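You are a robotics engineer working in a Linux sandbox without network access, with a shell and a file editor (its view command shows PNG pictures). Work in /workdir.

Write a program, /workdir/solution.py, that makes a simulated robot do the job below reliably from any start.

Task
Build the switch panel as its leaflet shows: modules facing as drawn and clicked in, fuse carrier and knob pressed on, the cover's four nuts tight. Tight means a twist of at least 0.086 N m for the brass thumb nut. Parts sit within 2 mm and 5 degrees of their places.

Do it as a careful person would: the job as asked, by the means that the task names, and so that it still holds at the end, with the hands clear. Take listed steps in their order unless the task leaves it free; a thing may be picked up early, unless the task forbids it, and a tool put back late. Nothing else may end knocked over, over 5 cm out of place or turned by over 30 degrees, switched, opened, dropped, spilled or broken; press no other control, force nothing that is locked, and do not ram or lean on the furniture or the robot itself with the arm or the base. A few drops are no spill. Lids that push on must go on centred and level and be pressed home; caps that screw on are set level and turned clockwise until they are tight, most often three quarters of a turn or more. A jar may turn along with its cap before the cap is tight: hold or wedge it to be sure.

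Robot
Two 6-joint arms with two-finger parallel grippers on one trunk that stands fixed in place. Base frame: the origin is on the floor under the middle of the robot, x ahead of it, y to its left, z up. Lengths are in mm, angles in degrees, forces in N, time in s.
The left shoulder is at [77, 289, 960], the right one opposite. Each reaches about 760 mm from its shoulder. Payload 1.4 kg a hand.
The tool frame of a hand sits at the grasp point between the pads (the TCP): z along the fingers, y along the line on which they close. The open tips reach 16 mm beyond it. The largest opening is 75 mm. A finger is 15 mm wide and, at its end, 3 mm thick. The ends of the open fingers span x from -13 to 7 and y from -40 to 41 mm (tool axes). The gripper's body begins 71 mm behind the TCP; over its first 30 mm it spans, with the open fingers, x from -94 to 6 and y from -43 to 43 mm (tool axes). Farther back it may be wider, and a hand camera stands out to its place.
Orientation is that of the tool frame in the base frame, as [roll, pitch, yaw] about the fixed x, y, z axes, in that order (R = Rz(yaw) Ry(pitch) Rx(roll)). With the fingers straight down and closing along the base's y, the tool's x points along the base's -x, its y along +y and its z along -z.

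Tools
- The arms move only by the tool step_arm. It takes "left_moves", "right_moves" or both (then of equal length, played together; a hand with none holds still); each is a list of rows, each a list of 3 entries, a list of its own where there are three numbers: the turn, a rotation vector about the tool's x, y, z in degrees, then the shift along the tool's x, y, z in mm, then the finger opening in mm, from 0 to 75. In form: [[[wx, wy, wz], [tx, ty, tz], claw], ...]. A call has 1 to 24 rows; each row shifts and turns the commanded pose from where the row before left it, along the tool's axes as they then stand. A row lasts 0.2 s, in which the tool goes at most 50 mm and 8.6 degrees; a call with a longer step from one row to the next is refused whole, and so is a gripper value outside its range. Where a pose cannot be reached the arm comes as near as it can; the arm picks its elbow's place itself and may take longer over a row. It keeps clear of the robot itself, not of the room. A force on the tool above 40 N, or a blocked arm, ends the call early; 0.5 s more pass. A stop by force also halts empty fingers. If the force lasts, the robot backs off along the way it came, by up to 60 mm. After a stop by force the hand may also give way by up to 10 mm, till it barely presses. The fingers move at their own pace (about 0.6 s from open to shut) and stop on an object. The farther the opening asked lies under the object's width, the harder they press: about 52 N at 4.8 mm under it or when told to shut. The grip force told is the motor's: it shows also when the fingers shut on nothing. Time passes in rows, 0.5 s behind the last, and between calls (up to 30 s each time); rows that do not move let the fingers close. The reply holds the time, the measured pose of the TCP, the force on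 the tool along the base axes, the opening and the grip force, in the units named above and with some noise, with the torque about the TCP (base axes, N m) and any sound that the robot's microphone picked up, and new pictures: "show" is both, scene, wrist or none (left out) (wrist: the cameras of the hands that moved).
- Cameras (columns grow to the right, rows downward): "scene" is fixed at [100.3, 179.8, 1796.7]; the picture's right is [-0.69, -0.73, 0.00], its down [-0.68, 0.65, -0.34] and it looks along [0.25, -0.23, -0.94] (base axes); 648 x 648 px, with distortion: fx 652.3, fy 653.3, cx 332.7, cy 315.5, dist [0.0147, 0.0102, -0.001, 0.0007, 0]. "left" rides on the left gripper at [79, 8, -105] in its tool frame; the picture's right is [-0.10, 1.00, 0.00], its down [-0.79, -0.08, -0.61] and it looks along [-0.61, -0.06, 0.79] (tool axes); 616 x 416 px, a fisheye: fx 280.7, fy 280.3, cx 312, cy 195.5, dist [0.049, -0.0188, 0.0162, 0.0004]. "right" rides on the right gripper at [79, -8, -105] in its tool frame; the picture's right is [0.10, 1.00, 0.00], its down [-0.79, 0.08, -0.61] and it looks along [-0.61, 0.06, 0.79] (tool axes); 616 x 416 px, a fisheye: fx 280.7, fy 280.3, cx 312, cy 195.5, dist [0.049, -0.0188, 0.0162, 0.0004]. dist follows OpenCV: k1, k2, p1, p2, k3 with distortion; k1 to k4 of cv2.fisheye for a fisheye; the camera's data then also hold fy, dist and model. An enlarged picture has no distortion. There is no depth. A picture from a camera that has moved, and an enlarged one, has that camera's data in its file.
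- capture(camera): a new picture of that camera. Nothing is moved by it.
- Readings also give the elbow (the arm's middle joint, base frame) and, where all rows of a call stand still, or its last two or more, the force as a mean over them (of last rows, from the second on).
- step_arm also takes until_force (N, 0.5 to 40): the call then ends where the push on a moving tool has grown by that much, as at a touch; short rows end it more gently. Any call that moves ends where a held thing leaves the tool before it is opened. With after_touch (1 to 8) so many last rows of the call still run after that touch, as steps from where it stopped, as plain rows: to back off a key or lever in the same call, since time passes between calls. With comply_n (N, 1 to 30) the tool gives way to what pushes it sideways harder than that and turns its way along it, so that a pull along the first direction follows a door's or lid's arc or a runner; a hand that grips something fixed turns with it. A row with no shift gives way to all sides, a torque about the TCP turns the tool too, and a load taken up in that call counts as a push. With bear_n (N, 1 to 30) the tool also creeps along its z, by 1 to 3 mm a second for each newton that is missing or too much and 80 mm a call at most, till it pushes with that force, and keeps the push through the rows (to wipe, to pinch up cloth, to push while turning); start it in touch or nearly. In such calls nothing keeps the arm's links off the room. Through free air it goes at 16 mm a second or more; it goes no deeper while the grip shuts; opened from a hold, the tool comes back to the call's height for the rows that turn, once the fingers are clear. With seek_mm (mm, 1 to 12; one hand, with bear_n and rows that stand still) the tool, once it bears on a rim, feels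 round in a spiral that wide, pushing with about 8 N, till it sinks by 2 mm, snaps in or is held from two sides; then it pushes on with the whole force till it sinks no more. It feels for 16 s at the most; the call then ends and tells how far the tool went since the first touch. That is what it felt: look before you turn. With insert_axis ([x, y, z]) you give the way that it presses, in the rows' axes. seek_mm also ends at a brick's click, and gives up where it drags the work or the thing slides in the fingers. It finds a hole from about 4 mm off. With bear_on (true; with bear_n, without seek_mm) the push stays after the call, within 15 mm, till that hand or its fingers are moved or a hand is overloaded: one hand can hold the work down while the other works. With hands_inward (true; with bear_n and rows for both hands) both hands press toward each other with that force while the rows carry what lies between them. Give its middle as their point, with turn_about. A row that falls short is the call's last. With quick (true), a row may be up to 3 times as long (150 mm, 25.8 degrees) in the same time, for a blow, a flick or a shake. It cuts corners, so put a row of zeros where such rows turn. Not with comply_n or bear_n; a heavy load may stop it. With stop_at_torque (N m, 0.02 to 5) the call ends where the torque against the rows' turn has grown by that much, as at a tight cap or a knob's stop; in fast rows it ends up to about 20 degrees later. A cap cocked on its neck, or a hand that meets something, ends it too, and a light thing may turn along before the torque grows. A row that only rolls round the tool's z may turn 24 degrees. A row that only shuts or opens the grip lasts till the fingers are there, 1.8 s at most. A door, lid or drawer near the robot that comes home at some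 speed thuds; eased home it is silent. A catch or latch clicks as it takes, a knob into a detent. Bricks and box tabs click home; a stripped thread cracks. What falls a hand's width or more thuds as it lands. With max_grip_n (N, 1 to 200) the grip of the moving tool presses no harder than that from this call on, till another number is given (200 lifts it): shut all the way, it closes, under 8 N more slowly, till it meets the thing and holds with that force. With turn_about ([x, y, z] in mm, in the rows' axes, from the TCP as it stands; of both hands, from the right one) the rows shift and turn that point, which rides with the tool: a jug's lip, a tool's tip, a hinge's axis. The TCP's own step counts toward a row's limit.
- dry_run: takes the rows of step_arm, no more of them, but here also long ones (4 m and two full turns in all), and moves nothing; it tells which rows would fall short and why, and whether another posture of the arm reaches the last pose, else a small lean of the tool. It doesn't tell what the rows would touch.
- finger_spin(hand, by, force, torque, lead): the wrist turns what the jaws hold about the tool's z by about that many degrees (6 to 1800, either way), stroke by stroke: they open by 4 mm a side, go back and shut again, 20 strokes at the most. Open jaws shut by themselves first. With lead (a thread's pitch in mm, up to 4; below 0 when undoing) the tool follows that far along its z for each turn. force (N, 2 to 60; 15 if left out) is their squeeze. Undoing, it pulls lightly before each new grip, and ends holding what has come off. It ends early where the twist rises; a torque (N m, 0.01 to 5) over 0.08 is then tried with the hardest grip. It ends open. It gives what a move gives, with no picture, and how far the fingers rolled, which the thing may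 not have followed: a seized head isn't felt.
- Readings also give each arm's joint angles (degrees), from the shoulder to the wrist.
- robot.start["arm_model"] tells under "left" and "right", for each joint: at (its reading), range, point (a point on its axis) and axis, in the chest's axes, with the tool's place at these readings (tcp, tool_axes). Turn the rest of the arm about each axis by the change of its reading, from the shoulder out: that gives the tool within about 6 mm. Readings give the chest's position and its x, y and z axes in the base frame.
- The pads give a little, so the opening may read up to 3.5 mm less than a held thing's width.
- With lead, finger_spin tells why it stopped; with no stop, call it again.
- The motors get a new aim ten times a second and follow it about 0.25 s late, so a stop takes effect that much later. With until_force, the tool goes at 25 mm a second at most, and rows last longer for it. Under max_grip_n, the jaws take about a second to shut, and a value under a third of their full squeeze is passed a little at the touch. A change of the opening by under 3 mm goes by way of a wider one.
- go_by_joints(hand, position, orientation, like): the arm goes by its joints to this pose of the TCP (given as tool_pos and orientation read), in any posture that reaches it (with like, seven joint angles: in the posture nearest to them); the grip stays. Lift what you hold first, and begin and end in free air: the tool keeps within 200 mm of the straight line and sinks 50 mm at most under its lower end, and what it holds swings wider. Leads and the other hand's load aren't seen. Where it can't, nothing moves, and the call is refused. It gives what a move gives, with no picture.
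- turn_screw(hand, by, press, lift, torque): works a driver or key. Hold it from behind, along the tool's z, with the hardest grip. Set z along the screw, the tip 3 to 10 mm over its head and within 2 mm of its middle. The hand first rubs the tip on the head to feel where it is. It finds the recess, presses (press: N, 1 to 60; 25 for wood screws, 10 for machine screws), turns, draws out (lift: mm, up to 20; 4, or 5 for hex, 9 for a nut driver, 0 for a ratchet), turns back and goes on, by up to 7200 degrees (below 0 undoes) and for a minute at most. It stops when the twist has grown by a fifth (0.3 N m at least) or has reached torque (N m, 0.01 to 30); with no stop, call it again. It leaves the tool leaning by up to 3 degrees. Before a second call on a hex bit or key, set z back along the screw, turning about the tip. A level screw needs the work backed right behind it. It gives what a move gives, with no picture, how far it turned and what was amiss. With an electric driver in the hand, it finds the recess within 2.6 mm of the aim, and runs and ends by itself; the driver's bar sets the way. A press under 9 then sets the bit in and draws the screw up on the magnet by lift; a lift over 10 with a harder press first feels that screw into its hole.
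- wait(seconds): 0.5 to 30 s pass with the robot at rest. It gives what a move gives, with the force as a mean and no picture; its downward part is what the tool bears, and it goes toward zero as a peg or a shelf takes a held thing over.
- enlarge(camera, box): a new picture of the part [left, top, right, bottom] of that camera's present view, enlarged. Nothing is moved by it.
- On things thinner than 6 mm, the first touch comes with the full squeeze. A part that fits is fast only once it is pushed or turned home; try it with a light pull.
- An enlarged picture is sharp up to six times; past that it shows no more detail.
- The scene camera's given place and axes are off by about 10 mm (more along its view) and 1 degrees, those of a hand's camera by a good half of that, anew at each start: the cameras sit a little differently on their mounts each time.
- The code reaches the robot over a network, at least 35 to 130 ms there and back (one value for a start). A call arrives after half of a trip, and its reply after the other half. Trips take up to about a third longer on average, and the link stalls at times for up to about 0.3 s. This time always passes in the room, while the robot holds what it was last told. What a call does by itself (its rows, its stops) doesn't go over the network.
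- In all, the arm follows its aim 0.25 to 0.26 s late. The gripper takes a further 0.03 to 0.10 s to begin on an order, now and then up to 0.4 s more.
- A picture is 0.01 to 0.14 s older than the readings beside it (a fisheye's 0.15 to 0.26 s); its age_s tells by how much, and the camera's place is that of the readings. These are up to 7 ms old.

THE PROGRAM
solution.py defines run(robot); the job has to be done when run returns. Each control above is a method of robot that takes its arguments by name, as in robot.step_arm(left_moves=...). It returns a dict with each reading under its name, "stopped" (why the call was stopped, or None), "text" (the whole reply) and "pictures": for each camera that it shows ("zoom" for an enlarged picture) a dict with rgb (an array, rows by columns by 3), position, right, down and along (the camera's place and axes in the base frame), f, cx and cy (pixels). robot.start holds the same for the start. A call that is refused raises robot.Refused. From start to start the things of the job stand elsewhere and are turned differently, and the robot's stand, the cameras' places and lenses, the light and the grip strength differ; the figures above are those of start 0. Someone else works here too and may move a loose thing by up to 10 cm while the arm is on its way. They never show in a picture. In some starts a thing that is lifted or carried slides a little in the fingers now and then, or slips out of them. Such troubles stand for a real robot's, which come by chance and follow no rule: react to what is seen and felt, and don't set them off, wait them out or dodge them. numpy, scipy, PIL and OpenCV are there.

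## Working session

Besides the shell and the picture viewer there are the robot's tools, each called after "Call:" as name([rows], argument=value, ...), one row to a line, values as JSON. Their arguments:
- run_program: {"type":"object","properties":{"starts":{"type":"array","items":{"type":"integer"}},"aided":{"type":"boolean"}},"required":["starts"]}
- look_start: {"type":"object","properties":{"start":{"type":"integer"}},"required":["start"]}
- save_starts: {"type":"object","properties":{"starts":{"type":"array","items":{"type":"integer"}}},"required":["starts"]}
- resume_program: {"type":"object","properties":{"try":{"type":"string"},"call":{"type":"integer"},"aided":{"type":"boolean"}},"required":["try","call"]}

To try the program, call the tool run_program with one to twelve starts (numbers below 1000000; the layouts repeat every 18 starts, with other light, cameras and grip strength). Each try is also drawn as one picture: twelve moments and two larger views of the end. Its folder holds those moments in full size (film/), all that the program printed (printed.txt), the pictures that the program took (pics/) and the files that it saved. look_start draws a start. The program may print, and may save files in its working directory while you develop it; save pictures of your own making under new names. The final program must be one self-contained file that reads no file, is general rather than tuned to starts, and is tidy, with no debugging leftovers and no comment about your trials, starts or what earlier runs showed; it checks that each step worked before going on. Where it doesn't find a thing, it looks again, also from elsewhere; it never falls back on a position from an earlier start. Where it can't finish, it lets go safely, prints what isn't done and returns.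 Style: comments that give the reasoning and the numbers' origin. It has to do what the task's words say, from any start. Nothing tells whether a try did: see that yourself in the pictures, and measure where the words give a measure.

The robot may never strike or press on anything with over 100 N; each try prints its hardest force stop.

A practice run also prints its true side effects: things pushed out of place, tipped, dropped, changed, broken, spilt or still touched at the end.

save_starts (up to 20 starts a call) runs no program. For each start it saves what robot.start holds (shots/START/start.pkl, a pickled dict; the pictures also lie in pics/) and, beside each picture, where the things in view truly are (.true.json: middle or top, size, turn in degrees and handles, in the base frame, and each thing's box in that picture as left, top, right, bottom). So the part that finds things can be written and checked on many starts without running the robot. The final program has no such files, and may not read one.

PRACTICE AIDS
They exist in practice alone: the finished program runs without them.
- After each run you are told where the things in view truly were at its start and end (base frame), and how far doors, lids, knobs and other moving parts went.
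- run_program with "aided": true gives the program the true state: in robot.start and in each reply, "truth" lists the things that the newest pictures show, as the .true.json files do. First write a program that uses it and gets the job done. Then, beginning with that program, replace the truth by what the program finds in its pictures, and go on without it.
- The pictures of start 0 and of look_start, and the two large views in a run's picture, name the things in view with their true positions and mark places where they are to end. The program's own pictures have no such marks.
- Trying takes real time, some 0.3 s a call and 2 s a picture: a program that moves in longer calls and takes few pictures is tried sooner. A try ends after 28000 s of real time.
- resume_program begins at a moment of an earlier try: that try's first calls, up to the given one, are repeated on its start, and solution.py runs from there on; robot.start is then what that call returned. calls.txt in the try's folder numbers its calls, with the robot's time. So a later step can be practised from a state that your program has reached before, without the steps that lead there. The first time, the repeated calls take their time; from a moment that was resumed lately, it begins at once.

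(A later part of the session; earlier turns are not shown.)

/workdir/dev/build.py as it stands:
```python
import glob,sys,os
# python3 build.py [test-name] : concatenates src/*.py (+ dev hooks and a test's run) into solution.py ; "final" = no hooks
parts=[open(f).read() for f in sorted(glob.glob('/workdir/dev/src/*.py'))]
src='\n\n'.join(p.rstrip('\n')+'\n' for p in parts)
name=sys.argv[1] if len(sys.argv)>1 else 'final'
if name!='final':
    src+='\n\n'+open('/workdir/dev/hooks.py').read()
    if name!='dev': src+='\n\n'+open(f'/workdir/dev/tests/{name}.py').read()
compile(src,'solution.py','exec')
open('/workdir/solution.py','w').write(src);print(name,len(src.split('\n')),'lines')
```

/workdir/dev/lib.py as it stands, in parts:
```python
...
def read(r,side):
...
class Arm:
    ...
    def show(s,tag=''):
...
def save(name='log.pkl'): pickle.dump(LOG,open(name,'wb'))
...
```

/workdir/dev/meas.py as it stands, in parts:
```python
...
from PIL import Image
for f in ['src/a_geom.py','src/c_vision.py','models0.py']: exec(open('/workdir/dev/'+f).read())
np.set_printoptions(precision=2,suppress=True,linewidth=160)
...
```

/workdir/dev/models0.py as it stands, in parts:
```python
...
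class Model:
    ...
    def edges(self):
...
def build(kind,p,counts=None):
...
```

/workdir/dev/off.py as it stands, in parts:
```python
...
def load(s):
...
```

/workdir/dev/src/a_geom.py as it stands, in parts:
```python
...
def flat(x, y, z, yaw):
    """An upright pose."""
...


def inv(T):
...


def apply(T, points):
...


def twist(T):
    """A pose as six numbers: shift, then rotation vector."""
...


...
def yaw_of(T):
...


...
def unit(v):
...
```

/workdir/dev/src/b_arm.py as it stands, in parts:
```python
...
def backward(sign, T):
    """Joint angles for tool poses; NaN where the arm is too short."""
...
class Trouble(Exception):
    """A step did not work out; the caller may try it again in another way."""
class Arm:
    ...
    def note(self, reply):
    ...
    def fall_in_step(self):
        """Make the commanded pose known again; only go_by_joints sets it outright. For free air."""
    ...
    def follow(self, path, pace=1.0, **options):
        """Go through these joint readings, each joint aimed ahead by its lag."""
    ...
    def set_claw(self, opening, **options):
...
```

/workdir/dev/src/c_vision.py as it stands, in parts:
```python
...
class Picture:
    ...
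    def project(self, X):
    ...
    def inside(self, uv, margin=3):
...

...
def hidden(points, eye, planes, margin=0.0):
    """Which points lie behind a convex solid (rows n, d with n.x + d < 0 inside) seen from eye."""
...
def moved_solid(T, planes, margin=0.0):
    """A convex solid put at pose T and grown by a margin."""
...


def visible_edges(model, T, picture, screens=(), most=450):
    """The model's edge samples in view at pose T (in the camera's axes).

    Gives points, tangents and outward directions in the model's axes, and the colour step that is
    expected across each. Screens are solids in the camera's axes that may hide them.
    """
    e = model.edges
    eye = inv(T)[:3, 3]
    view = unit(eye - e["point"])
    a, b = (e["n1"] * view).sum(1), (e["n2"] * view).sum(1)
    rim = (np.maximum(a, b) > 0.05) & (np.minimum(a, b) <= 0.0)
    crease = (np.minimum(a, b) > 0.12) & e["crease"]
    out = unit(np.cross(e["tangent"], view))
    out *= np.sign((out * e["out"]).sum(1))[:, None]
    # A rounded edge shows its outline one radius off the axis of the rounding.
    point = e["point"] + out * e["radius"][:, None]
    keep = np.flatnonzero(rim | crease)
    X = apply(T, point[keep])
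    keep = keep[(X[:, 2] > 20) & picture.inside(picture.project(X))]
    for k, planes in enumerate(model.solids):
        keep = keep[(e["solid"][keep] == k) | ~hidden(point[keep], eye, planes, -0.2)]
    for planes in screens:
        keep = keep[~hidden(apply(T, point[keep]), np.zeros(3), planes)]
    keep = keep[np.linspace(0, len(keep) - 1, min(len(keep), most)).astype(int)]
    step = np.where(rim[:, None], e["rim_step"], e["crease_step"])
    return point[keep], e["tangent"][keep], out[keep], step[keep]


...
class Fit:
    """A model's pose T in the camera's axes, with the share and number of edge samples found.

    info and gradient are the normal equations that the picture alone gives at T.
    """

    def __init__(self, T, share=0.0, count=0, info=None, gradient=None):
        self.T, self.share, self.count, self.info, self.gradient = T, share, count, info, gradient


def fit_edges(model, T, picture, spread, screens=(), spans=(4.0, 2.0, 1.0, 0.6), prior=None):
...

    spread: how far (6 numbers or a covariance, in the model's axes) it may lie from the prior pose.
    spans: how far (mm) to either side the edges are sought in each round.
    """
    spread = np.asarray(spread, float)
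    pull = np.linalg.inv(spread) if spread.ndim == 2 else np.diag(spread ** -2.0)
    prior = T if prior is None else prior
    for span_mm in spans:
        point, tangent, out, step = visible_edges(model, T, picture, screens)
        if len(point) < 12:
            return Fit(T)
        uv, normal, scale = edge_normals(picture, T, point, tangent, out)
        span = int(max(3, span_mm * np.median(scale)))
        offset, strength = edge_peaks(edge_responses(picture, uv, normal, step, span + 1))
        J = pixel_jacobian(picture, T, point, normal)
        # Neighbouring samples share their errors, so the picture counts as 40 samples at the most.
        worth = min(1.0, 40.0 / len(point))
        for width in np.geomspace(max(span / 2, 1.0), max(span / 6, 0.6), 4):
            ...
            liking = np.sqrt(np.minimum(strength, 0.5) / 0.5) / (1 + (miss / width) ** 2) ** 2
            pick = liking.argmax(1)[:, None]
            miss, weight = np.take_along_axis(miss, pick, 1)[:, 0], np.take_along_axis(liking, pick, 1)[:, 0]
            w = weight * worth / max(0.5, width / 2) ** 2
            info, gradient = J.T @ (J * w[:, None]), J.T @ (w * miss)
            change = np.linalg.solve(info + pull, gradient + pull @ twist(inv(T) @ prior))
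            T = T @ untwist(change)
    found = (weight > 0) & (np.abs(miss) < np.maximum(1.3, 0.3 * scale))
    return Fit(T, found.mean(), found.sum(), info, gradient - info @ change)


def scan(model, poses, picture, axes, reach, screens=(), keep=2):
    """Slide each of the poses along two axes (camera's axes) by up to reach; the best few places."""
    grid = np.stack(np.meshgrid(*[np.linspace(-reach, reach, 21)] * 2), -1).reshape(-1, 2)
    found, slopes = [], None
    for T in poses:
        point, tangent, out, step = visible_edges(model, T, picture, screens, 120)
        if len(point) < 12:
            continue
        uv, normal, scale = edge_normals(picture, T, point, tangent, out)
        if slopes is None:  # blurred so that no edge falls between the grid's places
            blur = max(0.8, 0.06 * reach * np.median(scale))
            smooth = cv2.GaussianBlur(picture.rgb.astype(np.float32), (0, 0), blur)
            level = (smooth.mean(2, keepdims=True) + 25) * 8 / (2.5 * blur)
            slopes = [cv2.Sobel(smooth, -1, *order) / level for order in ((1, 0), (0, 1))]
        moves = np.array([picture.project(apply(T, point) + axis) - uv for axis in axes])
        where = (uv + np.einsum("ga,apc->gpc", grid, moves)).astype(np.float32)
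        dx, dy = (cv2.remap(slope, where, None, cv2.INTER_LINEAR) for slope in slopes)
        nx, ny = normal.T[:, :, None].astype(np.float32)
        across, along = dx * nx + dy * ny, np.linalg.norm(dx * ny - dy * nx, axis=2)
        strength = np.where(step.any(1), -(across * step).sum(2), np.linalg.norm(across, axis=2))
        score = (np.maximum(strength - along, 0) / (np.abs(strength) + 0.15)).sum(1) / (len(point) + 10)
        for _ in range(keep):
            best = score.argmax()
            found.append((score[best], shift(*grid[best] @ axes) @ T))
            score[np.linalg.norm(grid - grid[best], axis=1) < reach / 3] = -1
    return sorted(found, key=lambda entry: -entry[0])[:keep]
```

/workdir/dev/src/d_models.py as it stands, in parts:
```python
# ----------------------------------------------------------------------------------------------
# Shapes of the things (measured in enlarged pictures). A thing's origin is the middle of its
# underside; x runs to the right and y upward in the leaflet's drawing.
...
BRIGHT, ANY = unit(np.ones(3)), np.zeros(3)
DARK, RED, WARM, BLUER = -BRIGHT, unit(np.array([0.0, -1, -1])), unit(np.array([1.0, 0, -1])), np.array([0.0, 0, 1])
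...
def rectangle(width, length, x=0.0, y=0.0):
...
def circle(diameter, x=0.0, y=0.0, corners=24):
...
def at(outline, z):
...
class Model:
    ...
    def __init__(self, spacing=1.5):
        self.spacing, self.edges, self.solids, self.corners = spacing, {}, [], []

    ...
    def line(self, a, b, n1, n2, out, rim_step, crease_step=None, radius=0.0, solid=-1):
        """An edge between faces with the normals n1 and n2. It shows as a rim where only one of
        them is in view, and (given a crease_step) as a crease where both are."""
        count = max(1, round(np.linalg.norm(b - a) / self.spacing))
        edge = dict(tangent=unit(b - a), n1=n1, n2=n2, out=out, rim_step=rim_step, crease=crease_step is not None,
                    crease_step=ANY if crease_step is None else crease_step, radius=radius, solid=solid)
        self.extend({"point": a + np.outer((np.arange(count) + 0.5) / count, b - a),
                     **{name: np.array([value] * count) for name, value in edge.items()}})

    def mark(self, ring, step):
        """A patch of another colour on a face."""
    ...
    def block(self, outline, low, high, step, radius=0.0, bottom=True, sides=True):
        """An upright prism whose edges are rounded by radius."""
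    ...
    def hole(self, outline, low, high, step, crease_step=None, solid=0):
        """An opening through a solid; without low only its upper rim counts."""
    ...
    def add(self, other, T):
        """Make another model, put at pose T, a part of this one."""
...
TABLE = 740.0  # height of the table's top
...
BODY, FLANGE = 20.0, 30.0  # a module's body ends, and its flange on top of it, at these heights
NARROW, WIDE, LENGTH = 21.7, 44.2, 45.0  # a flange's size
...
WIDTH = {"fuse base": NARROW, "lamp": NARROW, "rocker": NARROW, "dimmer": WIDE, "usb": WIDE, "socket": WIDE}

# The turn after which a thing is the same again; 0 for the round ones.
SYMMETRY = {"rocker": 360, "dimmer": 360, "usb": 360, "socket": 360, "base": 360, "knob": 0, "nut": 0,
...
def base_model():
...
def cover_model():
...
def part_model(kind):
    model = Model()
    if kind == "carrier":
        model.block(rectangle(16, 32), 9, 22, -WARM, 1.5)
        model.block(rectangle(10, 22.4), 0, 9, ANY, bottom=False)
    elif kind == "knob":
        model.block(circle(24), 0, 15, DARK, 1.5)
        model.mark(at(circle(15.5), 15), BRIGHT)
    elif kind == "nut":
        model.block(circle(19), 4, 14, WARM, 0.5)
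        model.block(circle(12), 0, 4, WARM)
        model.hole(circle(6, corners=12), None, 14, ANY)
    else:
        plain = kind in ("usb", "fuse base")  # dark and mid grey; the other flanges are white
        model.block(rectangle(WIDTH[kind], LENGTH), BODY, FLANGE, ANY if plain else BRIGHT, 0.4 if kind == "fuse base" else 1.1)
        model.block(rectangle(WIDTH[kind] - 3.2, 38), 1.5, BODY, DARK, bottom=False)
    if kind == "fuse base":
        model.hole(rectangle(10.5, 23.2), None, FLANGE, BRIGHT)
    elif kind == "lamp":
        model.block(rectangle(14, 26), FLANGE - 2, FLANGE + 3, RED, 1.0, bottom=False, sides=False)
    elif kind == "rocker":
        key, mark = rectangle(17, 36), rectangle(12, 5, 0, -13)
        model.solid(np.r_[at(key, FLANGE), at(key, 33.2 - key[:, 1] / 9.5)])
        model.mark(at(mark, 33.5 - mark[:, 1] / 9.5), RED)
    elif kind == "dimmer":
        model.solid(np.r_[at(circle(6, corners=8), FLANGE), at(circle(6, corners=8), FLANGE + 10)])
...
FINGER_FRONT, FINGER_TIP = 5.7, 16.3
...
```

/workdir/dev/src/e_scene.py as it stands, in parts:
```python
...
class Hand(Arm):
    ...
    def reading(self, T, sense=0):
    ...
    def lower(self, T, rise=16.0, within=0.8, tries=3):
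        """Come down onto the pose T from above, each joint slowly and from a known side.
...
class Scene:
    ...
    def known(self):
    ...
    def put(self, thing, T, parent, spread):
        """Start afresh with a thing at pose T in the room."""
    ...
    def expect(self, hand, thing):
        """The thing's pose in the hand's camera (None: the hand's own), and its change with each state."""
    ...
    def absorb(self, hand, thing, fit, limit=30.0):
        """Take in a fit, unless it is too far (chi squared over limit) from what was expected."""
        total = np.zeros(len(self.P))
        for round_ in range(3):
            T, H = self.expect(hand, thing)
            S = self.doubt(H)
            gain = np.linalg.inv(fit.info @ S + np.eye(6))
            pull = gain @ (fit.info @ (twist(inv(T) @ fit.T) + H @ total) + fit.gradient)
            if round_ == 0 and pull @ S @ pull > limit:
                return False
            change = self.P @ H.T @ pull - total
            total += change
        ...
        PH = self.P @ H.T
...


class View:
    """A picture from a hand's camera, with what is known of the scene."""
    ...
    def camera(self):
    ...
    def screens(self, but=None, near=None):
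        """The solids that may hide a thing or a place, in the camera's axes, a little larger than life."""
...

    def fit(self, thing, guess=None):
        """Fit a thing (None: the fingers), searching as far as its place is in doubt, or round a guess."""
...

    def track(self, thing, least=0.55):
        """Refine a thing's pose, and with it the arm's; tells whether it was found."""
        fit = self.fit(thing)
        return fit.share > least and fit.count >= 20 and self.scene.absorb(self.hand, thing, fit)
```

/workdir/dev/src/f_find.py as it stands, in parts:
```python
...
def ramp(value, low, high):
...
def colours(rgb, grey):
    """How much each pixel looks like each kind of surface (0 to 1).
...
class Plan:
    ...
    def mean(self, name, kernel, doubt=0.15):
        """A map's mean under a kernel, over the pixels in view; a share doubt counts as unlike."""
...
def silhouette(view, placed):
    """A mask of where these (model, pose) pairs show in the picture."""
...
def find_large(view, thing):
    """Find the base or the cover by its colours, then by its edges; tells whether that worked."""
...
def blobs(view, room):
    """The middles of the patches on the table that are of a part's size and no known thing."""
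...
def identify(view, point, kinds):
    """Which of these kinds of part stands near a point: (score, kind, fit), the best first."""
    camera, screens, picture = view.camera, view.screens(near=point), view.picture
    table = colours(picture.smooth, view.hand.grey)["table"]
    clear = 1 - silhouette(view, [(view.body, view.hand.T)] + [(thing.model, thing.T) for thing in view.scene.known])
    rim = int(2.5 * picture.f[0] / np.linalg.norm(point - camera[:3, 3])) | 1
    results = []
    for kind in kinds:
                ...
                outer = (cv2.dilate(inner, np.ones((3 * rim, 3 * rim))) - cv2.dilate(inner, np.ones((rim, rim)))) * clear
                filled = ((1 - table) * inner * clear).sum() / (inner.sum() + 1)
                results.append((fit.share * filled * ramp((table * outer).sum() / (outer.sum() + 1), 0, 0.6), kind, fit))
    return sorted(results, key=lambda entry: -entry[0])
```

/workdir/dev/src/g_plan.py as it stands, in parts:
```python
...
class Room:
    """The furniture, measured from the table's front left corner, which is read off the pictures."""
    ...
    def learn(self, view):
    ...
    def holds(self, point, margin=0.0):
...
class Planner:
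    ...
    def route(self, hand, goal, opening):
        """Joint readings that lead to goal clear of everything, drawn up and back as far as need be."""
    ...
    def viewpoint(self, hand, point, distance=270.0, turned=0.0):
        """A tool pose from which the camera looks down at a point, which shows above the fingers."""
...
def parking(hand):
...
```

```bash
cd /workdir/dev; python3 - <<'E'
p='src/c_vision.py';s=open(p).read()
s=s.replace('''    Gives points, tangents and outward directions in the model's axes, and the colour step that is
    expected across each. Screens are solids in the camera's axes that may hide them.''','''    Gives points, tangents and outward directions in the model's axes, the colour step that is
    expected across each, and which are details. Screens are solids (camera's axes) in the way.''')
s=s.replace('out[keep], step[keep]\n','out[keep], step[keep], e["detail"][keep]\n')
s=s.replace('point, tangent, out, step = visible_edges(model, T, picture, screens)\n','point, tangent, out, step, detail = visible_edges(model, T, picture, screens)\n')
s=s.replace('point, tangent, out, step = visible_edges(model, T, picture, screens, 120)','point, tangent, out, step, _ = visible_edges(model, T, picture, screens, 120)')
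s=s.replace('''    info and gradient are the normal equations that the picture alone gives at T.
    """

    def __init__(self, T, share=0.0, count=0, info=None, gradient=None):
        self.T, self.share, self.count, self.info, self.gradient = T, share, count, info, gradient
''','''    details is the share found of the marks that tell kinds and turns apart. info and gradient are
    the normal equations that the picture alone gives at T.
    """

    def __init__(self, T, share=0.0, count=0, details=0.0, info=None, gradient=None):
        self.T, self.share, self.count, self.details, self.info, self.gradient = T, share, count, details, info, gradient
''')
s=s.replace("return Fit(T, found.mean(), found.sum(), info,","return Fit(T, found.mean(), found.sum(), found[detail].sum() / (detail.sum() + 1), info,")
open(p,'w').write(s)
p='src/d_models.py';s=open(p).read()
s=s.replace("self.spacing, self.edges, self.solids, self.corners = spacing, {}, [], []","self.spacing, self.edges, self.solids, self.corners, self.detail = spacing, {}, [], [], False")
s=s.replace("radius=radius, solid=solid)\n        self.extend","radius=radius, solid=solid, detail=self.detail)\n        self.extend")
s=s.replace('''        model.block(rectangle(16, 32), 9, 22, -WARM, 1.5)
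        model.block(rectangle(10, 22.4), 0, 9, ANY, bottom=False)
    elif kind == "knob":
        model.block(circle(24), 0, 15, DARK, 1.5)
        model.mark(at(circle(15.5), 15), BRIGHT)
    elif kind == "nut":
        model.block(circle(19), 4, 14, WARM, 0.5)
        model.block(circle(12), 0, 4, WARM)
        model.hole(circle(6, corners=12), None, 14, ANY)
''','''        model.block(rectangle(10, 22.4), 0, 9, ANY, bottom=False)
    elif kind == "knob":
        model.block(circle(24), 0, 15, DARK, 1.5)
    elif kind == "nut":
        model.block(circle(12), 0, 4, WARM)
''')
s=s.replace('''    if kind == "fuse base":
        model.hole(rectangle(10.5''','''    model.detail = True
    if kind == "carrier":
        model.block(rectangle(16, 32), 9, 22, -WARM, 1.5)
    elif kind == "knob":
        model.mark(at(circle(15.5), 15), BRIGHT)
    elif kind == "nut":
        model.block(circle(19), 4, 14, WARM, 0.5)
        model.hole(circle(6, corners=12), None, 14, ANY, solid=1)
    elif kind == "fuse base":
        model.hole(rectangle(10.5''')
open(p,'w').write(s)
p='src/f_find.py';s=open(p).read()
a=s.index('    table = colours(picture.smooth');b=s.index('    results = []')
s=s[:a]+'''    table, light = colours(picture.smooth, view.hand.grey)["table"], picture.smooth.mean(2)
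    clear = 1 - silhouette(view, [(view.body, view.hand.T)] + [(thing.model, thing.T) for thing in view.scene.known])
    rim = int(2.5 * picture.f[0] / np.linalg.norm(point - camera[:3, 3])) | 1
    # The table's own colour at this place; dark or blue parts are told from it by brightness and hue.
    usual = np.median(picture.smooth[table >= min(0.9, table.max())], axis=0) + 4
    ratio = (picture.smooth + 4) / usual
    bare = table * ramp(ratio.mean(2), 0.5, 0.75) * ramp(ratio[..., 2] / ratio[..., 0], 1.3, 1.15)
'''+s[b:]
s=s.replace('''                filled = ((1 - table) * inner * clear).sum() / (inner.sum() + 1)
                results.append((fit.share * filled * ramp((table * outer).sum() / (outer.sum() + 1), 0, 0.6), kind, fit))
''','''                filled = ((1 - bare) * inner * clear).sum() / (inner.sum() + 1)
                alone = ramp((table * outer).sum() / (outer.sum() + 1), 0.2, 0.6)
                white = ((light > 1.5 * usual.mean()) * inner).sum() / (inner.sum() + 1)
                tone = 1 if kind not in WIDTH else ramp(white, 0.35, 0.15) if kind in GREY else ramp(white, 0.05, 0.2)
                results.append((fit.share * np.sqrt(fit.details) * filled * alone * tone, kind, fit))
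                fit.why = np.array([fit.share, fit.details, filled, alone, white])  #DEV
''')
open(p,'w').write(s)
p='src/d_models.py';s=open(p).read()
s=s.replace('''        plain = kind in ("usb", "fuse base")  # dark and mid grey; the other flanges are white
        model.block(rectangle(WIDTH[kind], LENGTH), BODY, FLANGE, ANY if plain else BRIGHT,''','''        model.block(rectangle(WIDTH[kind], LENGTH), BODY, FLANGE, ANY if kind in GREY else BRIGHT,''')
s=s.replace('''# The turn after which''','''GREY = ("usb", "fuse base")  # the other modules are white
# The turn after which''')
open(p,'w').write(s)
E
cat > src/h_look.py <<'E'
# ----------------------------------------------------------------------------------------------
# Moving about and looking
# ----------------------------------------------------------------------------------------------

class Lookout:
    """Moves the hands through free air and keeps the scene up to date from their pictures."""

    def __init__(self, robot):
        self.robot, self.scene, self.room = robot, Scene(robot), Room()
        self.planner = Planner(self.scene, self.room)
        self.base, self.cover = self.scene.base, self.scene.cover
        self.right, self.left = self.scene.hands
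        self.parked = set()

    def travel(self, hand, T, pace=1.0):
        """Bring a hand to pose T; the other one makes room."""
        for other in self.scene.hands:
            if other is not hand:
                self.park(other)
        self.go(hand, hand.reading(T), pace)

    def go(self, hand, q, pace=1.0):
        self.parked.discard(hand)
        hand.fall_in_step()
        hand.follow(self.planner.route(hand, q, hand.claw), pace)

    def park(self, hand):
        if hand not in self.parked:
            self.go(hand, backward(hand.sign, parking(hand)))
            self.parked.add(hand)

    def look(self, hand, points=None, margin=15.0):
        """A picture at rest: the whole view, or an enlarged one of these points and a margin (mm)."""
        hand.note(self.robot.wait(seconds=0.5))
        if points is None:
            return View(self.scene, hand, self.robot.capture(camera=hand.side)["pictures"][hand.side])
        X = apply(inv(hand.T @ hand.eye), np.reshape(points, (-1, 3)))
        uv, size = hand.lens.project(X), np.array(hand.lens.rgb.shape[1::-1])
        # Beyond six times, enlarging brings out nothing more.
        side = np.clip(np.ptp(uv, axis=0).max() + 2 * margin * hand.lens.f[0] / np.linalg.norm(X, axis=1).min(), size[0] / 6, 400)
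        corner = np.clip((uv.min(0) + uv.max(0) - side) / 2, 0, size - side)
        reply = self.robot.enlarge(camera=hand.side, box=np.r_[corner, corner + side].round().astype(int).tolist())
        return View(self.scene, hand, reply["pictures"]["zoom"])

    def look_at(self, hand, point, **how):
        """A whole view with the point in it, or None if the hand has no such view."""
        T = self.planner.viewpoint(hand, np.r_[point[:2], TABLE + 20], **how)
        if T is None:
            return None
        self.travel(hand, T)
        return self.look(hand)

    def nearer(self, point):
        """The hands, the one whose shoulder is nearer to the point first."""
        return sorted(self.scene.hands, key=lambda hand: hand.sign * point[1])

    def check_fingers(self, hand):
        """See where the fingers lie in the picture: that tells how the camera sits on the hand."""
        tips = [(x, y * (hand.width / 2 + 10), z) for x, z in ((5, FINGER_TIP), (-30, -12), (5, -20)) for y in (-1, 1)]
        return self.look(hand, apply(hand.T, tips), 12).track(None, 0.7)

    def bearings(self, view):
        """Put the arm's model right from all that shows in a whole view; notes which parts are gone."""
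        if self.base.known and view.shows(self.base) > 0.25 and not view.track(self.base, 0.6):
            find_large(view, self.base)
        table = colours(view.picture.smooth, view.hand.grey)["table"]
        things = [thing for thing in self.scene.known if thing is not self.base and thing.parent is None]
        for thing in sorted(things, key=lambda thing: np.linalg.norm((thing.T - view.camera)[:3, 3]))[:7]:
            if view.shows(thing) > 0.7 and not view.track(thing, 0.7):
                mask = silhouette(view, [(thing.model, thing.T)])
                if (table * mask).sum() > 0.7 * mask.sum():
                    log("gone", thing.kind, thing.T[:2, 3])  #DEV
                    thing.known = False

    def calibrate(self):
        """Find the base, and learn each arm's errors by looking at it from several sides."""
        for hand in (self.left, self.right):
            self.park(hand)
            hand.set_claw(75)
        for hand in self.scene.hands:
            if not any(self.check_fingers(hand) for _ in range(2)):
                log("fingers not found")  #DEV
        for hand in self.scene.hands:
            seen, guess = 0, np.array([400.0, 30.0])  # the base stands between the arms
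            for turned in (0, 70, -40, 30, 0, -70):
                view = self.look_at(hand, self.base.T[:2, 3] if self.base.known else guess, turned=turned * hand.sign)
                if view is not None:
                    seen += find_large(view, self.base)
                    self.room.learn(view)
                    guess = self.room.corner + [165, -450]  # in front of the leaflet
                    log("calib", hand.side, turned, seen, self.room.corner, twist(self.base.T))  #DEV
                if seen == 3:
                    break
        if not self.base.known:
            raise Trouble("the base was not found")

    def take_stock(self, view, near, within):
        """Identify the strange patches that a whole view shows clearly; gives those that it doesn't."""
        unclear = []
        for point in sorted(blobs(view, self.room), key=lambda point: np.linalg.norm(point[:2] - near[:2])):
            missing = [thing for thing in self.scene.things[2:] if not thing.known]
            if not missing or any(np.linalg.norm((thing.T[:3, 3] - point)[:2]) < 22 for thing in self.scene.known):
                continue
            if np.linalg.norm(point[:2] - near[:2]) > within or not view.clear_at(point):
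                unclear.append(point)
                continue
            close = self.look(view.hand, point, 50)
            results = identify(close, point, dict.fromkeys(thing.kind for thing in missing))
            log("ident", point[:2], [(k, round(float(s), 2)) for s, k, _ in results[:2]], results[0][2].why if results else "")  #DEV
            if not results or results[0][0] < max([0.5] + [score + 0.1 for score, _, _ in results[1:2]]):
                unclear.append(point)
                continue
            _, kind, fit = results[0]
            thing, T = next(thing for thing in missing if thing.kind == kind), close.camera @ fit.T
            self.scene.put(thing, flat(*T[:2, 3], TABLE, yaw_of(T)), None, (12, 0.1, 0.1, 10))
            thing.known = self.scene.absorb(view.hand, thing, fit)
        return unclear

    def search(self, wanted, first=()):
        """Look at the given places and then all over the table till the wanted things are known."""
        sweep = [self.room.corner + offset for offset in
                 ((200, -130), (170, -290), (60, -470), (110, -650), (110, -830), (320, -830), (320, -700), (330, -130))]
        for turned in (0, 50, -50):
            places, visited = [np.array(place[:2]) for place in list(first) + sweep], []
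            while places and not all(thing.known for thing in wanted):
                place = places.pop(0)
                hand = self.nearer(place)[0]
                view = self.look_at(hand, place, turned=turned)
                if view is None:
                    continue
                visited.append(place)
                self.bearings(view)
                if not self.cover.known:
                    find_large(view, self.cover)
                self.room.learn(view)
                for point in self.take_stock(view, place, 190):
                    if self.room.holds(point, 15) and all(np.linalg.norm(point[:2] - other) > 45 for other in places + visited):
                        places.append(point[:2])
        missing = [thing.kind for thing in wanted if not thing.known]
        if missing:
            raise Trouble("not found: " + ", ".join(missing))
E
python3 - <<'E'
p='/workdir/dev/src/e_scene.py';s=open(p).read()
s=s.replace('''    def fit(self, thing, guess=None):''','''    def in_sight(self, points):
        """Which of these points lie in the picture, not behind the hand, and not at too flat a slant."""
        X = apply(inv(self.camera), points)
        free = self.picture.inside(self.picture.project(X), 8) & (unit(self.camera[:3, 3] - points)[:, 2] > 0.3)
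        for planes in self.body.solids:
            free &= ~hidden(X, np.zeros(3), moved_solid(inv(self.hand.eye), planes, 2.0))
        return free

    def shows(self, thing):
        """The share of a thing that is in sight."""
        return self.in_sight(apply(thing.T, thing.model.edges["point"][::5])).mean()

    def clear_at(self, point):
        """Whether a part at this point would show whole, and steeply enough to read its marks."""
        return self.in_sight(at(circle(74, *point[:2], 10), point[2] + 5)).all() and unit(self.camera[:3, 3] - point)[2] > 0.6

    def fit(self, thing, guess=None):''')
s=s.replace('''        return fit.share > least and fit.count >= 20 and self.scene.absorb(self.hand, thing, fit)''','''        before = self.scene.expect(self.hand, thing)[0]  #DEV
        found = fit.share > least and fit.count >= 20 and self.scene.absorb(self.hand, thing, fit)
        track_log(self, thing, fit, before, found)  #DEV
        return found''')
s=s.replace('''            if round_ == 0 and pull @ S @ pull > limit:''','''            fit.chi = getattr(fit, "chi", pull @ S @ pull)  #DEV
            if round_ == 0 and pull @ S @ pull > limit:''')
open(p,'w').write(s)
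E
cat > hooks.py <<'E'
import pickle,time as _time,os,traceback
np.set_printoptions(precision=2,suppress=True,linewidth=170)
_T0=_time.time()
class Wrap:
    calls=0;pics=0;sim=0
    def __init__(s,robot): s.r=robot;s.start=robot.start;s.Refused=robot.Refused
    def __getattr__(s,name):
        def f(**k):
            out=getattr(s.r,name)(**k);Wrap.calls+=1;Wrap.sim=out.get('time',Wrap.sim);Wrap.pics+=len(out.get('pictures') or {})
            if out.get('stopped'): log('STOPPED',name,out['stopped'])
            for w in ('click','thud','crack','sound'):
                if w in out['text'].lower(): log('HEARD',[l for l in out['text'].split('\n') if w in l.lower()][0][:200]);break
            return out
        return f
def log(*a):
    with open('log.txt','a') as f: print(f'[{_time.time()-_T0:4.0f} c{Wrap.calls} p{Wrap.pics}]',*a,file=f)
def track_log(view,thing,fit,before,found):
    with open('track.txt','a') as f: print(f'p{Wrap.pics}',view.hand.side,'wide' if view.picture.dist is not None else 'zoom',thing.kind if thing else 'fingers',int(found),round(fit.share,2),fit.count,'chi',round(getattr(fit,'chi',-1),1),twist(inv(before)@fit.T),file=f)
def _plain(o):
    if isinstance(o,(Hand,Thing,Model,Scene,Room,Planner,Picture)) or type(o).__name__ in('Job','Lookout'): return True
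class _P(pickle.Pickler):
    def persistent_id(s,o):
        if isinstance(o,Wrap): return 'robot'
        if isinstance(o,type) and globals().get(o.__name__) is o: return 'class:'+o.__name__
def dump(obj,name):
    with open(name,'wb') as f: _P(f).dump(obj)
def undump(name,robot=None):
    class U(pickle.Unpickler):
        def persistent_load(s,i): return robot if i=='robot' else globals()[i[6:]]
    return U(open(name,'rb')).load()
_init=View.__init__
def _view_init(s,scene,hand,data):
    _init(s,scene,hand,data)
    if os.path.isdir('views'):
        keep=[(h.lens,h.reply) for h in scene.hands]
        for h in scene.hands: h.lens=h.reply=None
        models=[t.model for t in scene.things]
        for t in scene.things: t.model=None
        dump((scene,hand,{k:v for k,v in data.items() if k!='rgb'},[t.kind for t in scene.things]),f'views/{Wrap.pics}.pkl')
        cv2.imwrite(f'views/{Wrap.pics}.jpg',np.asarray(data['rgb'])[...,2::-1],[1,97])
        for h,(a,b) in zip(scene.hands,keep): h.lens,h.reply=a,b
        for t,m in zip(scene.things,models): t.model=m
View.__init__=_view_init
E
cat > tests/look.py <<'E'
def run(robot):
    os.mkdir('views');job=Lookout(Wrap(robot))
    try:
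        job.calibrate();job.search(job.scene.things)
    except Exception: log(traceback.format_exc())
    for t in job.scene.known: log(t.kind,t.T[:2,3],round(yaw_of(t.T),1))
    for h in job.scene.hands: log(h.errors)
    log('sim',Wrap.sim);dump(job,f'job_{Wrap.calls}.pkl')
E
python3 - <<'E'
p='/workdir/dev/build.py';s=open(p).read()
s=s.replace("if name!='final':","if name=='final': src=''.join(l for l in src.splitlines(True) if '#DEV' not in l)\nif name!='final':")
open(p,'w').write(s)
E
cat > core.py <<'E'
import glob,pickle,sys,time,json
from PIL import Image
for _f in sorted(glob.glob('/workdir/dev/src/*.py'))+['/workdir/dev/hooks.py']: exec(compile(open(_f).read(),_f,'exec'))
def log(*a): print(*a)
def track_log(*a): pass
View.__init__=_init
def rundir(n,start=''): return sorted(glob.glob(f'/workdir/runs/{int(n):03d}_start{start}*'))[0]
def get_view(d,p):
    scene,hand,data,kinds=undump(f'{d}/views/{p}.pkl');data['rgb']=cv2.imread(f'{d}/views/{p}.jpg')[...,::-1]
    for t in scene.things: t.model=base_model() if t.kind=='base' else cover_model() if t.kind=='cover' else part_model(t.kind)
    if hasattr(scene,'rebuild'): scene.rebuild()
    hand.seen_at=hand.q.copy();return View(scene,hand,data)
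def overlay(v,things=None):
    im=(255*(v.picture.rgb/255.)**.7).astype(np.uint8)
    for t in [None]+list(v.scene.known if things is None else things):
        T=v.scene.expect(v.hand,t)[0];m=v.fingers if t is None else t.model
        P=visible_edges(m,T,v.picture,() if t is None else v.screens(t))[0]
        for u in v.picture.project(apply(T,P)): cv2.circle(im,(int(u[0]*8),int(u[1]*8)),6,(255,0,255) if t is None or t.kind=='base' else (0,255,0),-1,cv2.LINE_AA,3)
    return im
def sheet(ims,cols=3,size=420):
    ims=[cv2.resize(i,(int(i.shape[1]*size/i.shape[0]),size),interpolation=cv2.INTER_AREA) for i in ims];w=max(i.shape[1] for i in ims)
    ims=[np.pad(i,((0,0),(0,w-i.shape[1]),(0,0))) for i in ims];ims+=[ims[0]*0]*(-len(ims)%cols)
    Image.fromarray(np.vstack([np.hstack(ims[i:i+cols]) for i in range(0,len(ims),cols)])).save('/workdir/dev/v/a.png')
E
cat > show.py <<'E'
# python3 show.py RUN[_START] p1 p2 ... [raw] [cols=N] [size=N]
from core import *
a=sys.argv[1:];d=rundir(*a[0].split('_'));o=dict(x.split('=') for x in a if '=' in x)
vs=[get_view(d,p) for p in a[1:] if p.isdigit()]
sheet([(255*(v.picture.rgb/255.)**.7).astype(np.uint8) if 'raw' in a else overlay(v) for v in vs],int(o.get('cols',3)),int(o.get('size',420)))
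E
python3 build.py look
```

```text
look 1441 lines
```

Call:
run_program(starts=[19,22])

```text
start 19: the program ran to its end; ended at 708 s after 504 calls; force stops 0; side effects: none; picture: runs/015_start19/film.png
truly, at the start (base frame, mm): yellow switch panel base middle [431.0, 89.0, 770.0], turned -91.0 degrees; brown cover plate middle [434.0, 424.0, 754.0], turned 1.0 degrees; grey fuse base middle [582.0, -168.0, 755.0], turned -105.0 degrees; red pilot lamp module middle [306.0, -23.0, 756.0], turned 155.0 degrees; rocker switch middle [475.0, -343.0, 758.0], turned -60.0 degrees; rocker switch middle [426.0, -146.0, 758.0], turned 64.0 degrees; rocker switch middle [638.0, -177.0, 758.0], turned -180.0 degrees; rocker switch middle [608.0, -234.0, 758.0], turned -82.0 degrees; dimmer module middle [336.0, -155.0, 760.0], turned 82.0 degrees; black usb module middle [371.0, -337.0, 755.0], turned -72.0 degrees; three-pin socket module middle [312.0, -252.0, 755.0], turned 72.0 degrees; three-pin socket module middle [409.0, -215.0, 755.0], turned -52.0 degrees; three-pin socket module middle [515.0, -212.0, 755.0], turned -87.0 degrees; blue fuse carrier middle [587.0, -277.0, 751.0], turned -109.0 degrees; black dimmer knob middle [443.0, -279.0, 747.0], turned 177.0 degrees; brass thumb nut middle [275.0, 40.0, 747.0], turned -34.0 degrees
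truly, at the end (base frame, mm): yellow switch panel base middle [431.0, 89.0, 770.0], turned -91.0 degrees; brown cover plate middle [434.0, 424.0, 754.0], turned 1.0 degrees; grey fuse base middle [582.0, -168.0, 755.0], turned -105.0 degrees; red pilot lamp module middle [306.0, -23.0, 756.0], turned 155.0 degrees; rocker switch middle [475.0, -343.0, 758.0], turned -60.0 degrees; rocker switch middle [426.0, -146.0, 758.0], turned 64.0 degrees; rocker switch middle [638.0, -177.0, 758.0], turned -180.0 degrees; rocker switch middle [608.0, -234.0, 758.0], turned -82.0 degrees; dimmer module middle [336.0, -155.0, 760.0], turned 82.0 degrees; black usb module middle [371.0, -337.0, 755.0], turned -72.0 degrees; three-pin socket module middle [312.0, -252.0, 755.0], turned 72.0 degrees; three-pin socket module middle [409.0, -215.0, 755.0], turned -52.0 degrees; three-pin socket module middle [515.0, -212.0, 755.0], turned -87.0 degrees; blue fuse carrier middle [587.0, -277.0, 751.0], turned -109.0 degrees; black dimmer knob middle [443.0, -279.0, 747.0], turned 177.0 degrees; brass thumb nut middle [275.0, 40.0, 747.0], turned -34.0 degrees

start 22: the program ran to its end; ended at 863 s after 561 calls; force stops 0; side effects: none; picture: runs/015_start22/film.png
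truly, at the start (base frame, mm): yellow switch panel base middle [529.0, 35.0, 770.0], turned -92.0 degrees; brown cover plate middle [582.0, 362.0, 754.0], turned 2.0 degrees; grey fuse base middle [761.0, -255.0, 755.0], turned -64.0 degrees; red pilot lamp module middle [533.0, -167.0, 756.0], turned 169.0 degrees; rocker switch middle [498.0, -436.0, 758.0], turned -86.0 degrees; rocker switch middle [743.0, -438.0, 758.0], turned -50.0 degrees; rocker switch middle [419.0, -274.0, 758.0], turned -95.0 degrees; rocker switch middle [628.0, -363.0, 758.0], turned 68.0 degrees; dimmer module middle [496.0, -272.0, 760.0], turned 44.0 degrees; black usb module middle [668.0, -233.0, 755.0], turned 72.0 degrees; three-pin socket module middle [406.0, -208.0, 755.0], turned -2.0 degrees; three-pin socket module middle [386.0, -404.0, 755.0], turned 81.0 degrees; three-pin socket module middle [744.0, -332.0, 755.0], turned -102.0 degrees; blue fuse carrier middle [553.0, -376.0, 751.0], turned -36.0 degrees; black dimmer knob middle [604.0, -186.0, 747.0], turned -137.0 degrees; brass thumb nut middle [487.0, 230.0, 747.0], turned 160.0 degrees
truly, at the end (base frame, mm): yellow switch panel base middle [529.0, 35.0, 770.0], turned -92.0 degrees; brown cover plate middle [582.0, 362.0, 754.0], turned 2.0 degrees; grey fuse base middle [761.0, -255.0, 755.0], turned -64.0 degrees; red pilot lamp module middle [533.0, -167.0, 756.0], turned 169.0 degrees; rocker switch middle [498.0, -436.0, 758.0], turned -86.0 degrees; rocker switch middle [743.0, -438.0, 758.0], turned -50.0 degrees; rocker switch middle [419.0, -274.0, 758.0], turned -95.0 degrees; rocker switch middle [628.0, -363.0, 758.0], turned 68.0 degrees; dimmer module middle [496.0, -272.0, 760.0],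 turned 44.0 degrees; black usb module middle [668.0, -233.0, 755.0], turned 72.0 degrees; three-pin socket module middle [406.0, -208.0, 755.0], turned -2.0 degrees; three-pin socket module middle [386.0, -404.0, 755.0], turned 81.0 degrees; three-pin socket module middle [744.0, -332.0, 755.0], turned -102.0 degrees; blue fuse carrier middle [553.0, -376.0, 751.0], turned -36.0 degrees; brass thumb nut middle [487.0, 230.0, 747.0], turned 160.0 degrees; brass thumb nut middle [548.0, 237.0, 747.0], turned -113.0 degrees
```

```bash
cd /workdir; head -48 runs/015_start19/log.txt | cut -c1-170; grep -c ident runs/015_start*/log.txt; grep -A12 Trace runs/015_start*/log.txt | grep Trouble:; tail -n 25 runs/015_start22/log.txt | cut -c1-250
```

```text
[  16 c11 p3] large base 0.52 [(np.float64(0.98), np.int64(439)), (np.float64(0.88), np.int64(395))]
[  16 c11 p3] calib right 0 1 [255. 485.] [433.59  79.82 740.    -0.     0.   -91.66]
[  24 c14 p4] calib right 70 2 [255. 535.] [432.93  82.31 740.     0.     0.   -91.24]
[  29 c17 p5] calib right -40 3 [255. 530.] [434.71  82.42 740.     0.     0.   -91.49]
[  38 c21 p6] calib left 0 0 [250. 530.] [434.71  82.42 740.     0.     0.   -91.49]
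[  46 c24 p7] calib left 70 1 [250. 535.] [432.68  78.83 740.     0.01   0.   -91.31]
[  53 c27 p8] calib left -40 2 [250. 530.] [432.76  79.5  740.     0.01   0.   -91.43]
[  58 c30 p9] calib left 30 3 [250. 530.] [433.05  79.49 740.     0.01   0.01 -91.51]
[  64 c33 p10] large cover 0.63 [(np.float64(1.0), np.int64(280))]
[  70 c35 p11] ident [496. 278.] [('nut', 0.86), ('knob', 0.21)] [0.91 0.9  1.   1.   0.54]
[  86 c43 p14] ident [278.  40.] [('nut', 0.99), ('knob', 0.12)] [1.   0.98 1.   1.   0.03]
[  94 c45 p15] ident [312. -28.] [('rocker', 0.46), ('rocker', 0.14)] [0.76 0.39 0.97 1.   0.37]
[ 107 c51 p17] ident [ 344. -154.] [('dimmer', 0.95), ('dimmer', 0.13)] [0.98 0.98 0.98 1.   0.82]
[ 113 c53 p18] ident [ 434. -146.] [('rocker', 0.9), ('knob', 0.04)] [0.94 0.96 0.98 1.   0.6 ]
[ 119 c55 p19] ident [306. -26.] [('lamp', 0.71), ('rocker', 0.35)] [0.91 0.64 0.98 1.   0.42]
[ 124 c57 p20] ident [ 418. -218.] [('socket', 0.96), ('socket', 0.21)] [0.98 0.98 0.98 1.   0.69]
[ 133 c62 p22] ident [ 372. -328.] [('usb', 0.49), ('usb', 0.27)] [0.71 0.51 0.97 1.   0.05]
[ 138 c64 p23] ident [ 376. -352.] [('usb', 0.49), ('usb', 0.27)] [0.72 0.51 0.96 1.   0.05]
[ 143 c66 p24] ident [ 440. -280.] [('knob', 0.59), ('nut', 0.07)] [0.85 0.52 0.96 1.   0.3 ]
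[ 152 c71 p26] ident [ 584. -280.] [('carrier', 0.94), ('fuse base', 0.14)] [0.99 0.99 0.96 1.   0.  ]
[ 156 c73 p27] ident [ 622. -234.] [('rocker', 0.94), ('socket', 0.08)] [0.98 0.96 0.99 1.   0.7 ]
[ 161 c75 p28] ident [ 518. -212.] [('socket', 0.94), ('socket', 0.17)] [0.96 0.98 0.98 1.   0.81]
[ 165 c77 p29] ident [ 640. -180.] [('rocker', 0.77), ('rocker', 0.13)] [0.88 0.78 1.   1.   0.58]
[ 172 c82 p31] ident [ 582. -168.] [('usb', 0.1), ('socket', 0.09)] [0.4  0.22 0.85 0.87 0.21]
[ 187 c91 p34] ident [374. 306.] [('nut', 0.93), ('fuse base', 0.02)] [0.96 0.94 1.   1.   0.  ]
[ 201 c100 p37] ident [ 476. -348.] [('rocker', 0.85), ('usb', 0.04)] [0.95 0.83 0.99 1.   0.43]
[ 215 c108 p40] ident [ 582. -166.] [('fuse base', 0.09), ('socket', 0.08)] [0.67 0.35 0.89 1.   0.3 ]
[ 223 c113 p42] ident [ 582. -166.] [('socket', 0.15), ('socket', 0.13)] [0.43 0.16 0.9  0.98 0.24]
[ 230 c118 p44] ident [ 550. -438.] [('usb', 0.06), ('usb', 0.04)] [0.36 0.04 0.98 0.84 0.  ]
[ 239 c123 p46] ident [ 550. -438.] [('nut', 0.07), ('usb', 0.05)] [0.2  0.19 0.98 0.79 0.  ]
[ 246 c128 p48] ident [ 550. -438.] [('usb', 0.07), ('fuse base', 0.07)] [0.36 0.07 0.96 0.76 0.  ]
[ 256 c133 p50] ident [ 318. -252.] [('socket', 0.96), ('socket', 0.23)] [0.99 0.98 0.99 1.   0.84]
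[ 260 c135 p51] ident [ 368. -332.] [('usb', 0.5), ('fuse base', 0.35)] [0.77 0.45 0.97 1.   0.05]
[ 270 c140 p53] ident [ 586. -170.] [('usb', 0.05), ('usb', 0.04)] [0.36 0.07 0.87 0.93 0.23]
[ 286 c151 p57] ident [ 590. -162.] [('usb', 0.08), ('usb', 0.05)] [0.4  0.15 0.91 0.87 0.22]
[ 296 c157 p59] ident [288. 282.] [('nut', 0.9), ('fuse base', 0.03)] [0.94 0.92 1.   1.   0.  ]
[ 307 c163 p61] ident [ 384. -346.] [('fuse base', 0.36), ('usb', 0.35)] [0.54 0.48 0.96 1.   0.  ]
[ 311 c165 p62] ident [ 364. -330.] [('usb', 0.32), ('usb', 0.24)] [0.59 0.32 0.97 1.   0.  ]
[ 315 c167 p63] ident [ 384. -320.] [('fuse base', 0.42), ('usb', 0.28)] [0.64 0.48 0.96 1.   0.  ]
[ 319 c169 p64] ident [ 340. -438.] [('usb', 0.02), ('usb', 0.01)] [0.24 0.1  0.99 0.22 0.  ]
[ 328 c174 p66] ident [ 330. -602.] [('usb', 0.32), ('usb', 0.29)] [0.57 0.37 0.92 1.   0.07]
[ 333 c176 p67] ident [ 396. -440.] [('fuse base', 0.0), ('usb', 0.0)] [0.23 0.   1.   0.35 0.  ]
[ 341 c181 p69] ident [ 426. -608.] [('usb', 0.08), ('usb', 0.07)] [0.37 0.14 0.99 0.57 0.02]
[ 344 c183 p70] ident [ 452. -608.] [('usb', 0.22), ('usb', 0.07)] [0.47 0.22 0.98 1.   0.05]
[ 348 c185 p71] ident [ 496. -446.] [('fuse base', 0.0), ('usb', 0.0)] [0.15 0.09 0.99 0.   0.  ]
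[ 356 c190 p73] ident [ 428. -610.] [('usb', 0.03), ('usb', 0.03)] [0.29 0.04 0.98 0.55 0.02]
[ 360 c192 p74] ident [ 478. -650.] [('usb', 0.02), ('usb', 0.01)] [0.23 0.15 0.39 0.67 0.01]
[ 364 c194 p75] ident [ 540. -504.] [('usb', 0.03), ('usb', 0.03)] [0.19 0.07 0.94 0.75 0.  ]
runs/015_start19/log.txt:113
runs/015_start22/log.txt:125
runs/015_start19/log.txt-<run_path>.Trouble: not found: usb
runs/015_start22/log.txt-<run_path>.Trouble: not found: fuse base, lamp, usb
  File "solution.py", line 1385, in search
    raise Trouble("not found: " + ", ".join(missing))
<run_path>.Trouble: not found: fuse base, lamp, usb

[1021 c561 p222] base [522.63  29.96] -91.3
[1021 c561 p222] cover [573.63 365.89] 2.6
[1021 c561 p222] rocker [ 528.08 -164.17] -10.8
[1021 c561 p222] rocker [ 494.84 -430.66] -85.5
[1021 c561 p222] rocker [ 622.27 -358.16] 68.0
[1021 c561 p222] rocker [ 415.72 -270.54] -94.4
[1021 c561 p222] dimmer [ 492.39 -267.67] 44.0
[1021 c561 p222] socket [ 402.46 -204.91] -1.9
[1021 c561 p222] socket [ 384.55 -398.9 ] 81.5
[1021 c561 p222] socket [ 739.89 -330.11] -101.8
[1021 c561 p222] knob [ 598.67 -182.65] -0.7
[1021 c561 p222] carrier [ 549.12 -370.94] 144.0
[1021 c561 p222] nut [541.21 239.43] 1.7
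[1021 c561 p222] nut [480.25 232.44] -3.2
[1021 c561 p222] nut [440.78 216.84] -3.4
[1021 c561 p222] nut [401.34 155.78] -1.9
[1021 c561 p222] [ 0.75 -1.72 -0.03  0.34  1.36  1.07  0.2   0.04  0.   -0.12 -0.25  0.14  0.04  0.    0.    0.42  0.22  0.1   0.    0.43  0.02  0.4  -0.1   0.   -2.31  2.76 -8.99 -8.65
  3.18  2.04 -0.1   0.59 -0.18]
[1021 c561 p222] [-0.14  0.39  0.12  3.74  1.   -3.34  0.01 -0.02  0.01  0.12 -0.03 -0.15  0.17  0.    0.    0.51  0.22  0.21  0.    0.04  0.19  0.6   0.38  0.    9.05 -2.87  0.14  2.97
 -1.33  3.55  0.54  0.34 -0.72]
[1021 c561 p222] sim 862.5
```

```bash
cd /workdir/dev; cat > t.py <<'E'
from core import *
d=rundir(15,19);ims=[]
for p,pt,k in ((22,(372,-328),'usb'),(15,(312,-28),'lamp'),(19,(306,-26),'lamp'),(31,(582,-168),'fuse base'),(40,(582,-166),'fuse base'),(24,(440,-280),'knob')):
    v=get_view(d,p);t0=time.time();r=identify(v,np.r_[pt,755.],[k]);f=r[0][2];print(p,v.picture.rgb.shape,f.why,round(time.time()-t0,2))
    im=(255*(v.picture.rgb/255.)**.7).astype(np.uint8)
    for u in v.picture.project(apply(f.T,visible_edges(part_model(k),f.T,v.picture)[0])): cv2.circle(im,(int(u[0]*8),int(u[1]*8)),8,(0,255,0),-1,cv2.LINE_AA,3)
    h=im.shape[0];ims.append(im[h//8:-h//8,h//8:-h//8])
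sheet(ims,3,500)
E
python3 t.py
```

```text
22 (616, 616, 3) [0.71 0.51 0.96 1.   0.05] 0.43
15 (616, 616, 3) [0.71 0.   0.97 1.   0.37] 0.63
19 (616, 616, 3) [0.91 0.64 0.98 1.   0.42] 0.45
31 (616, 616, 3) [0.71 0.35 0.89 1.   0.36] 0.48
40 (616, 616, 3) [0.67 0.35 0.89 1.   0.3 ] 0.44
24 (616, 616, 3) [0.86 0.56 0.96 1.   0.3 ] 0.17
```

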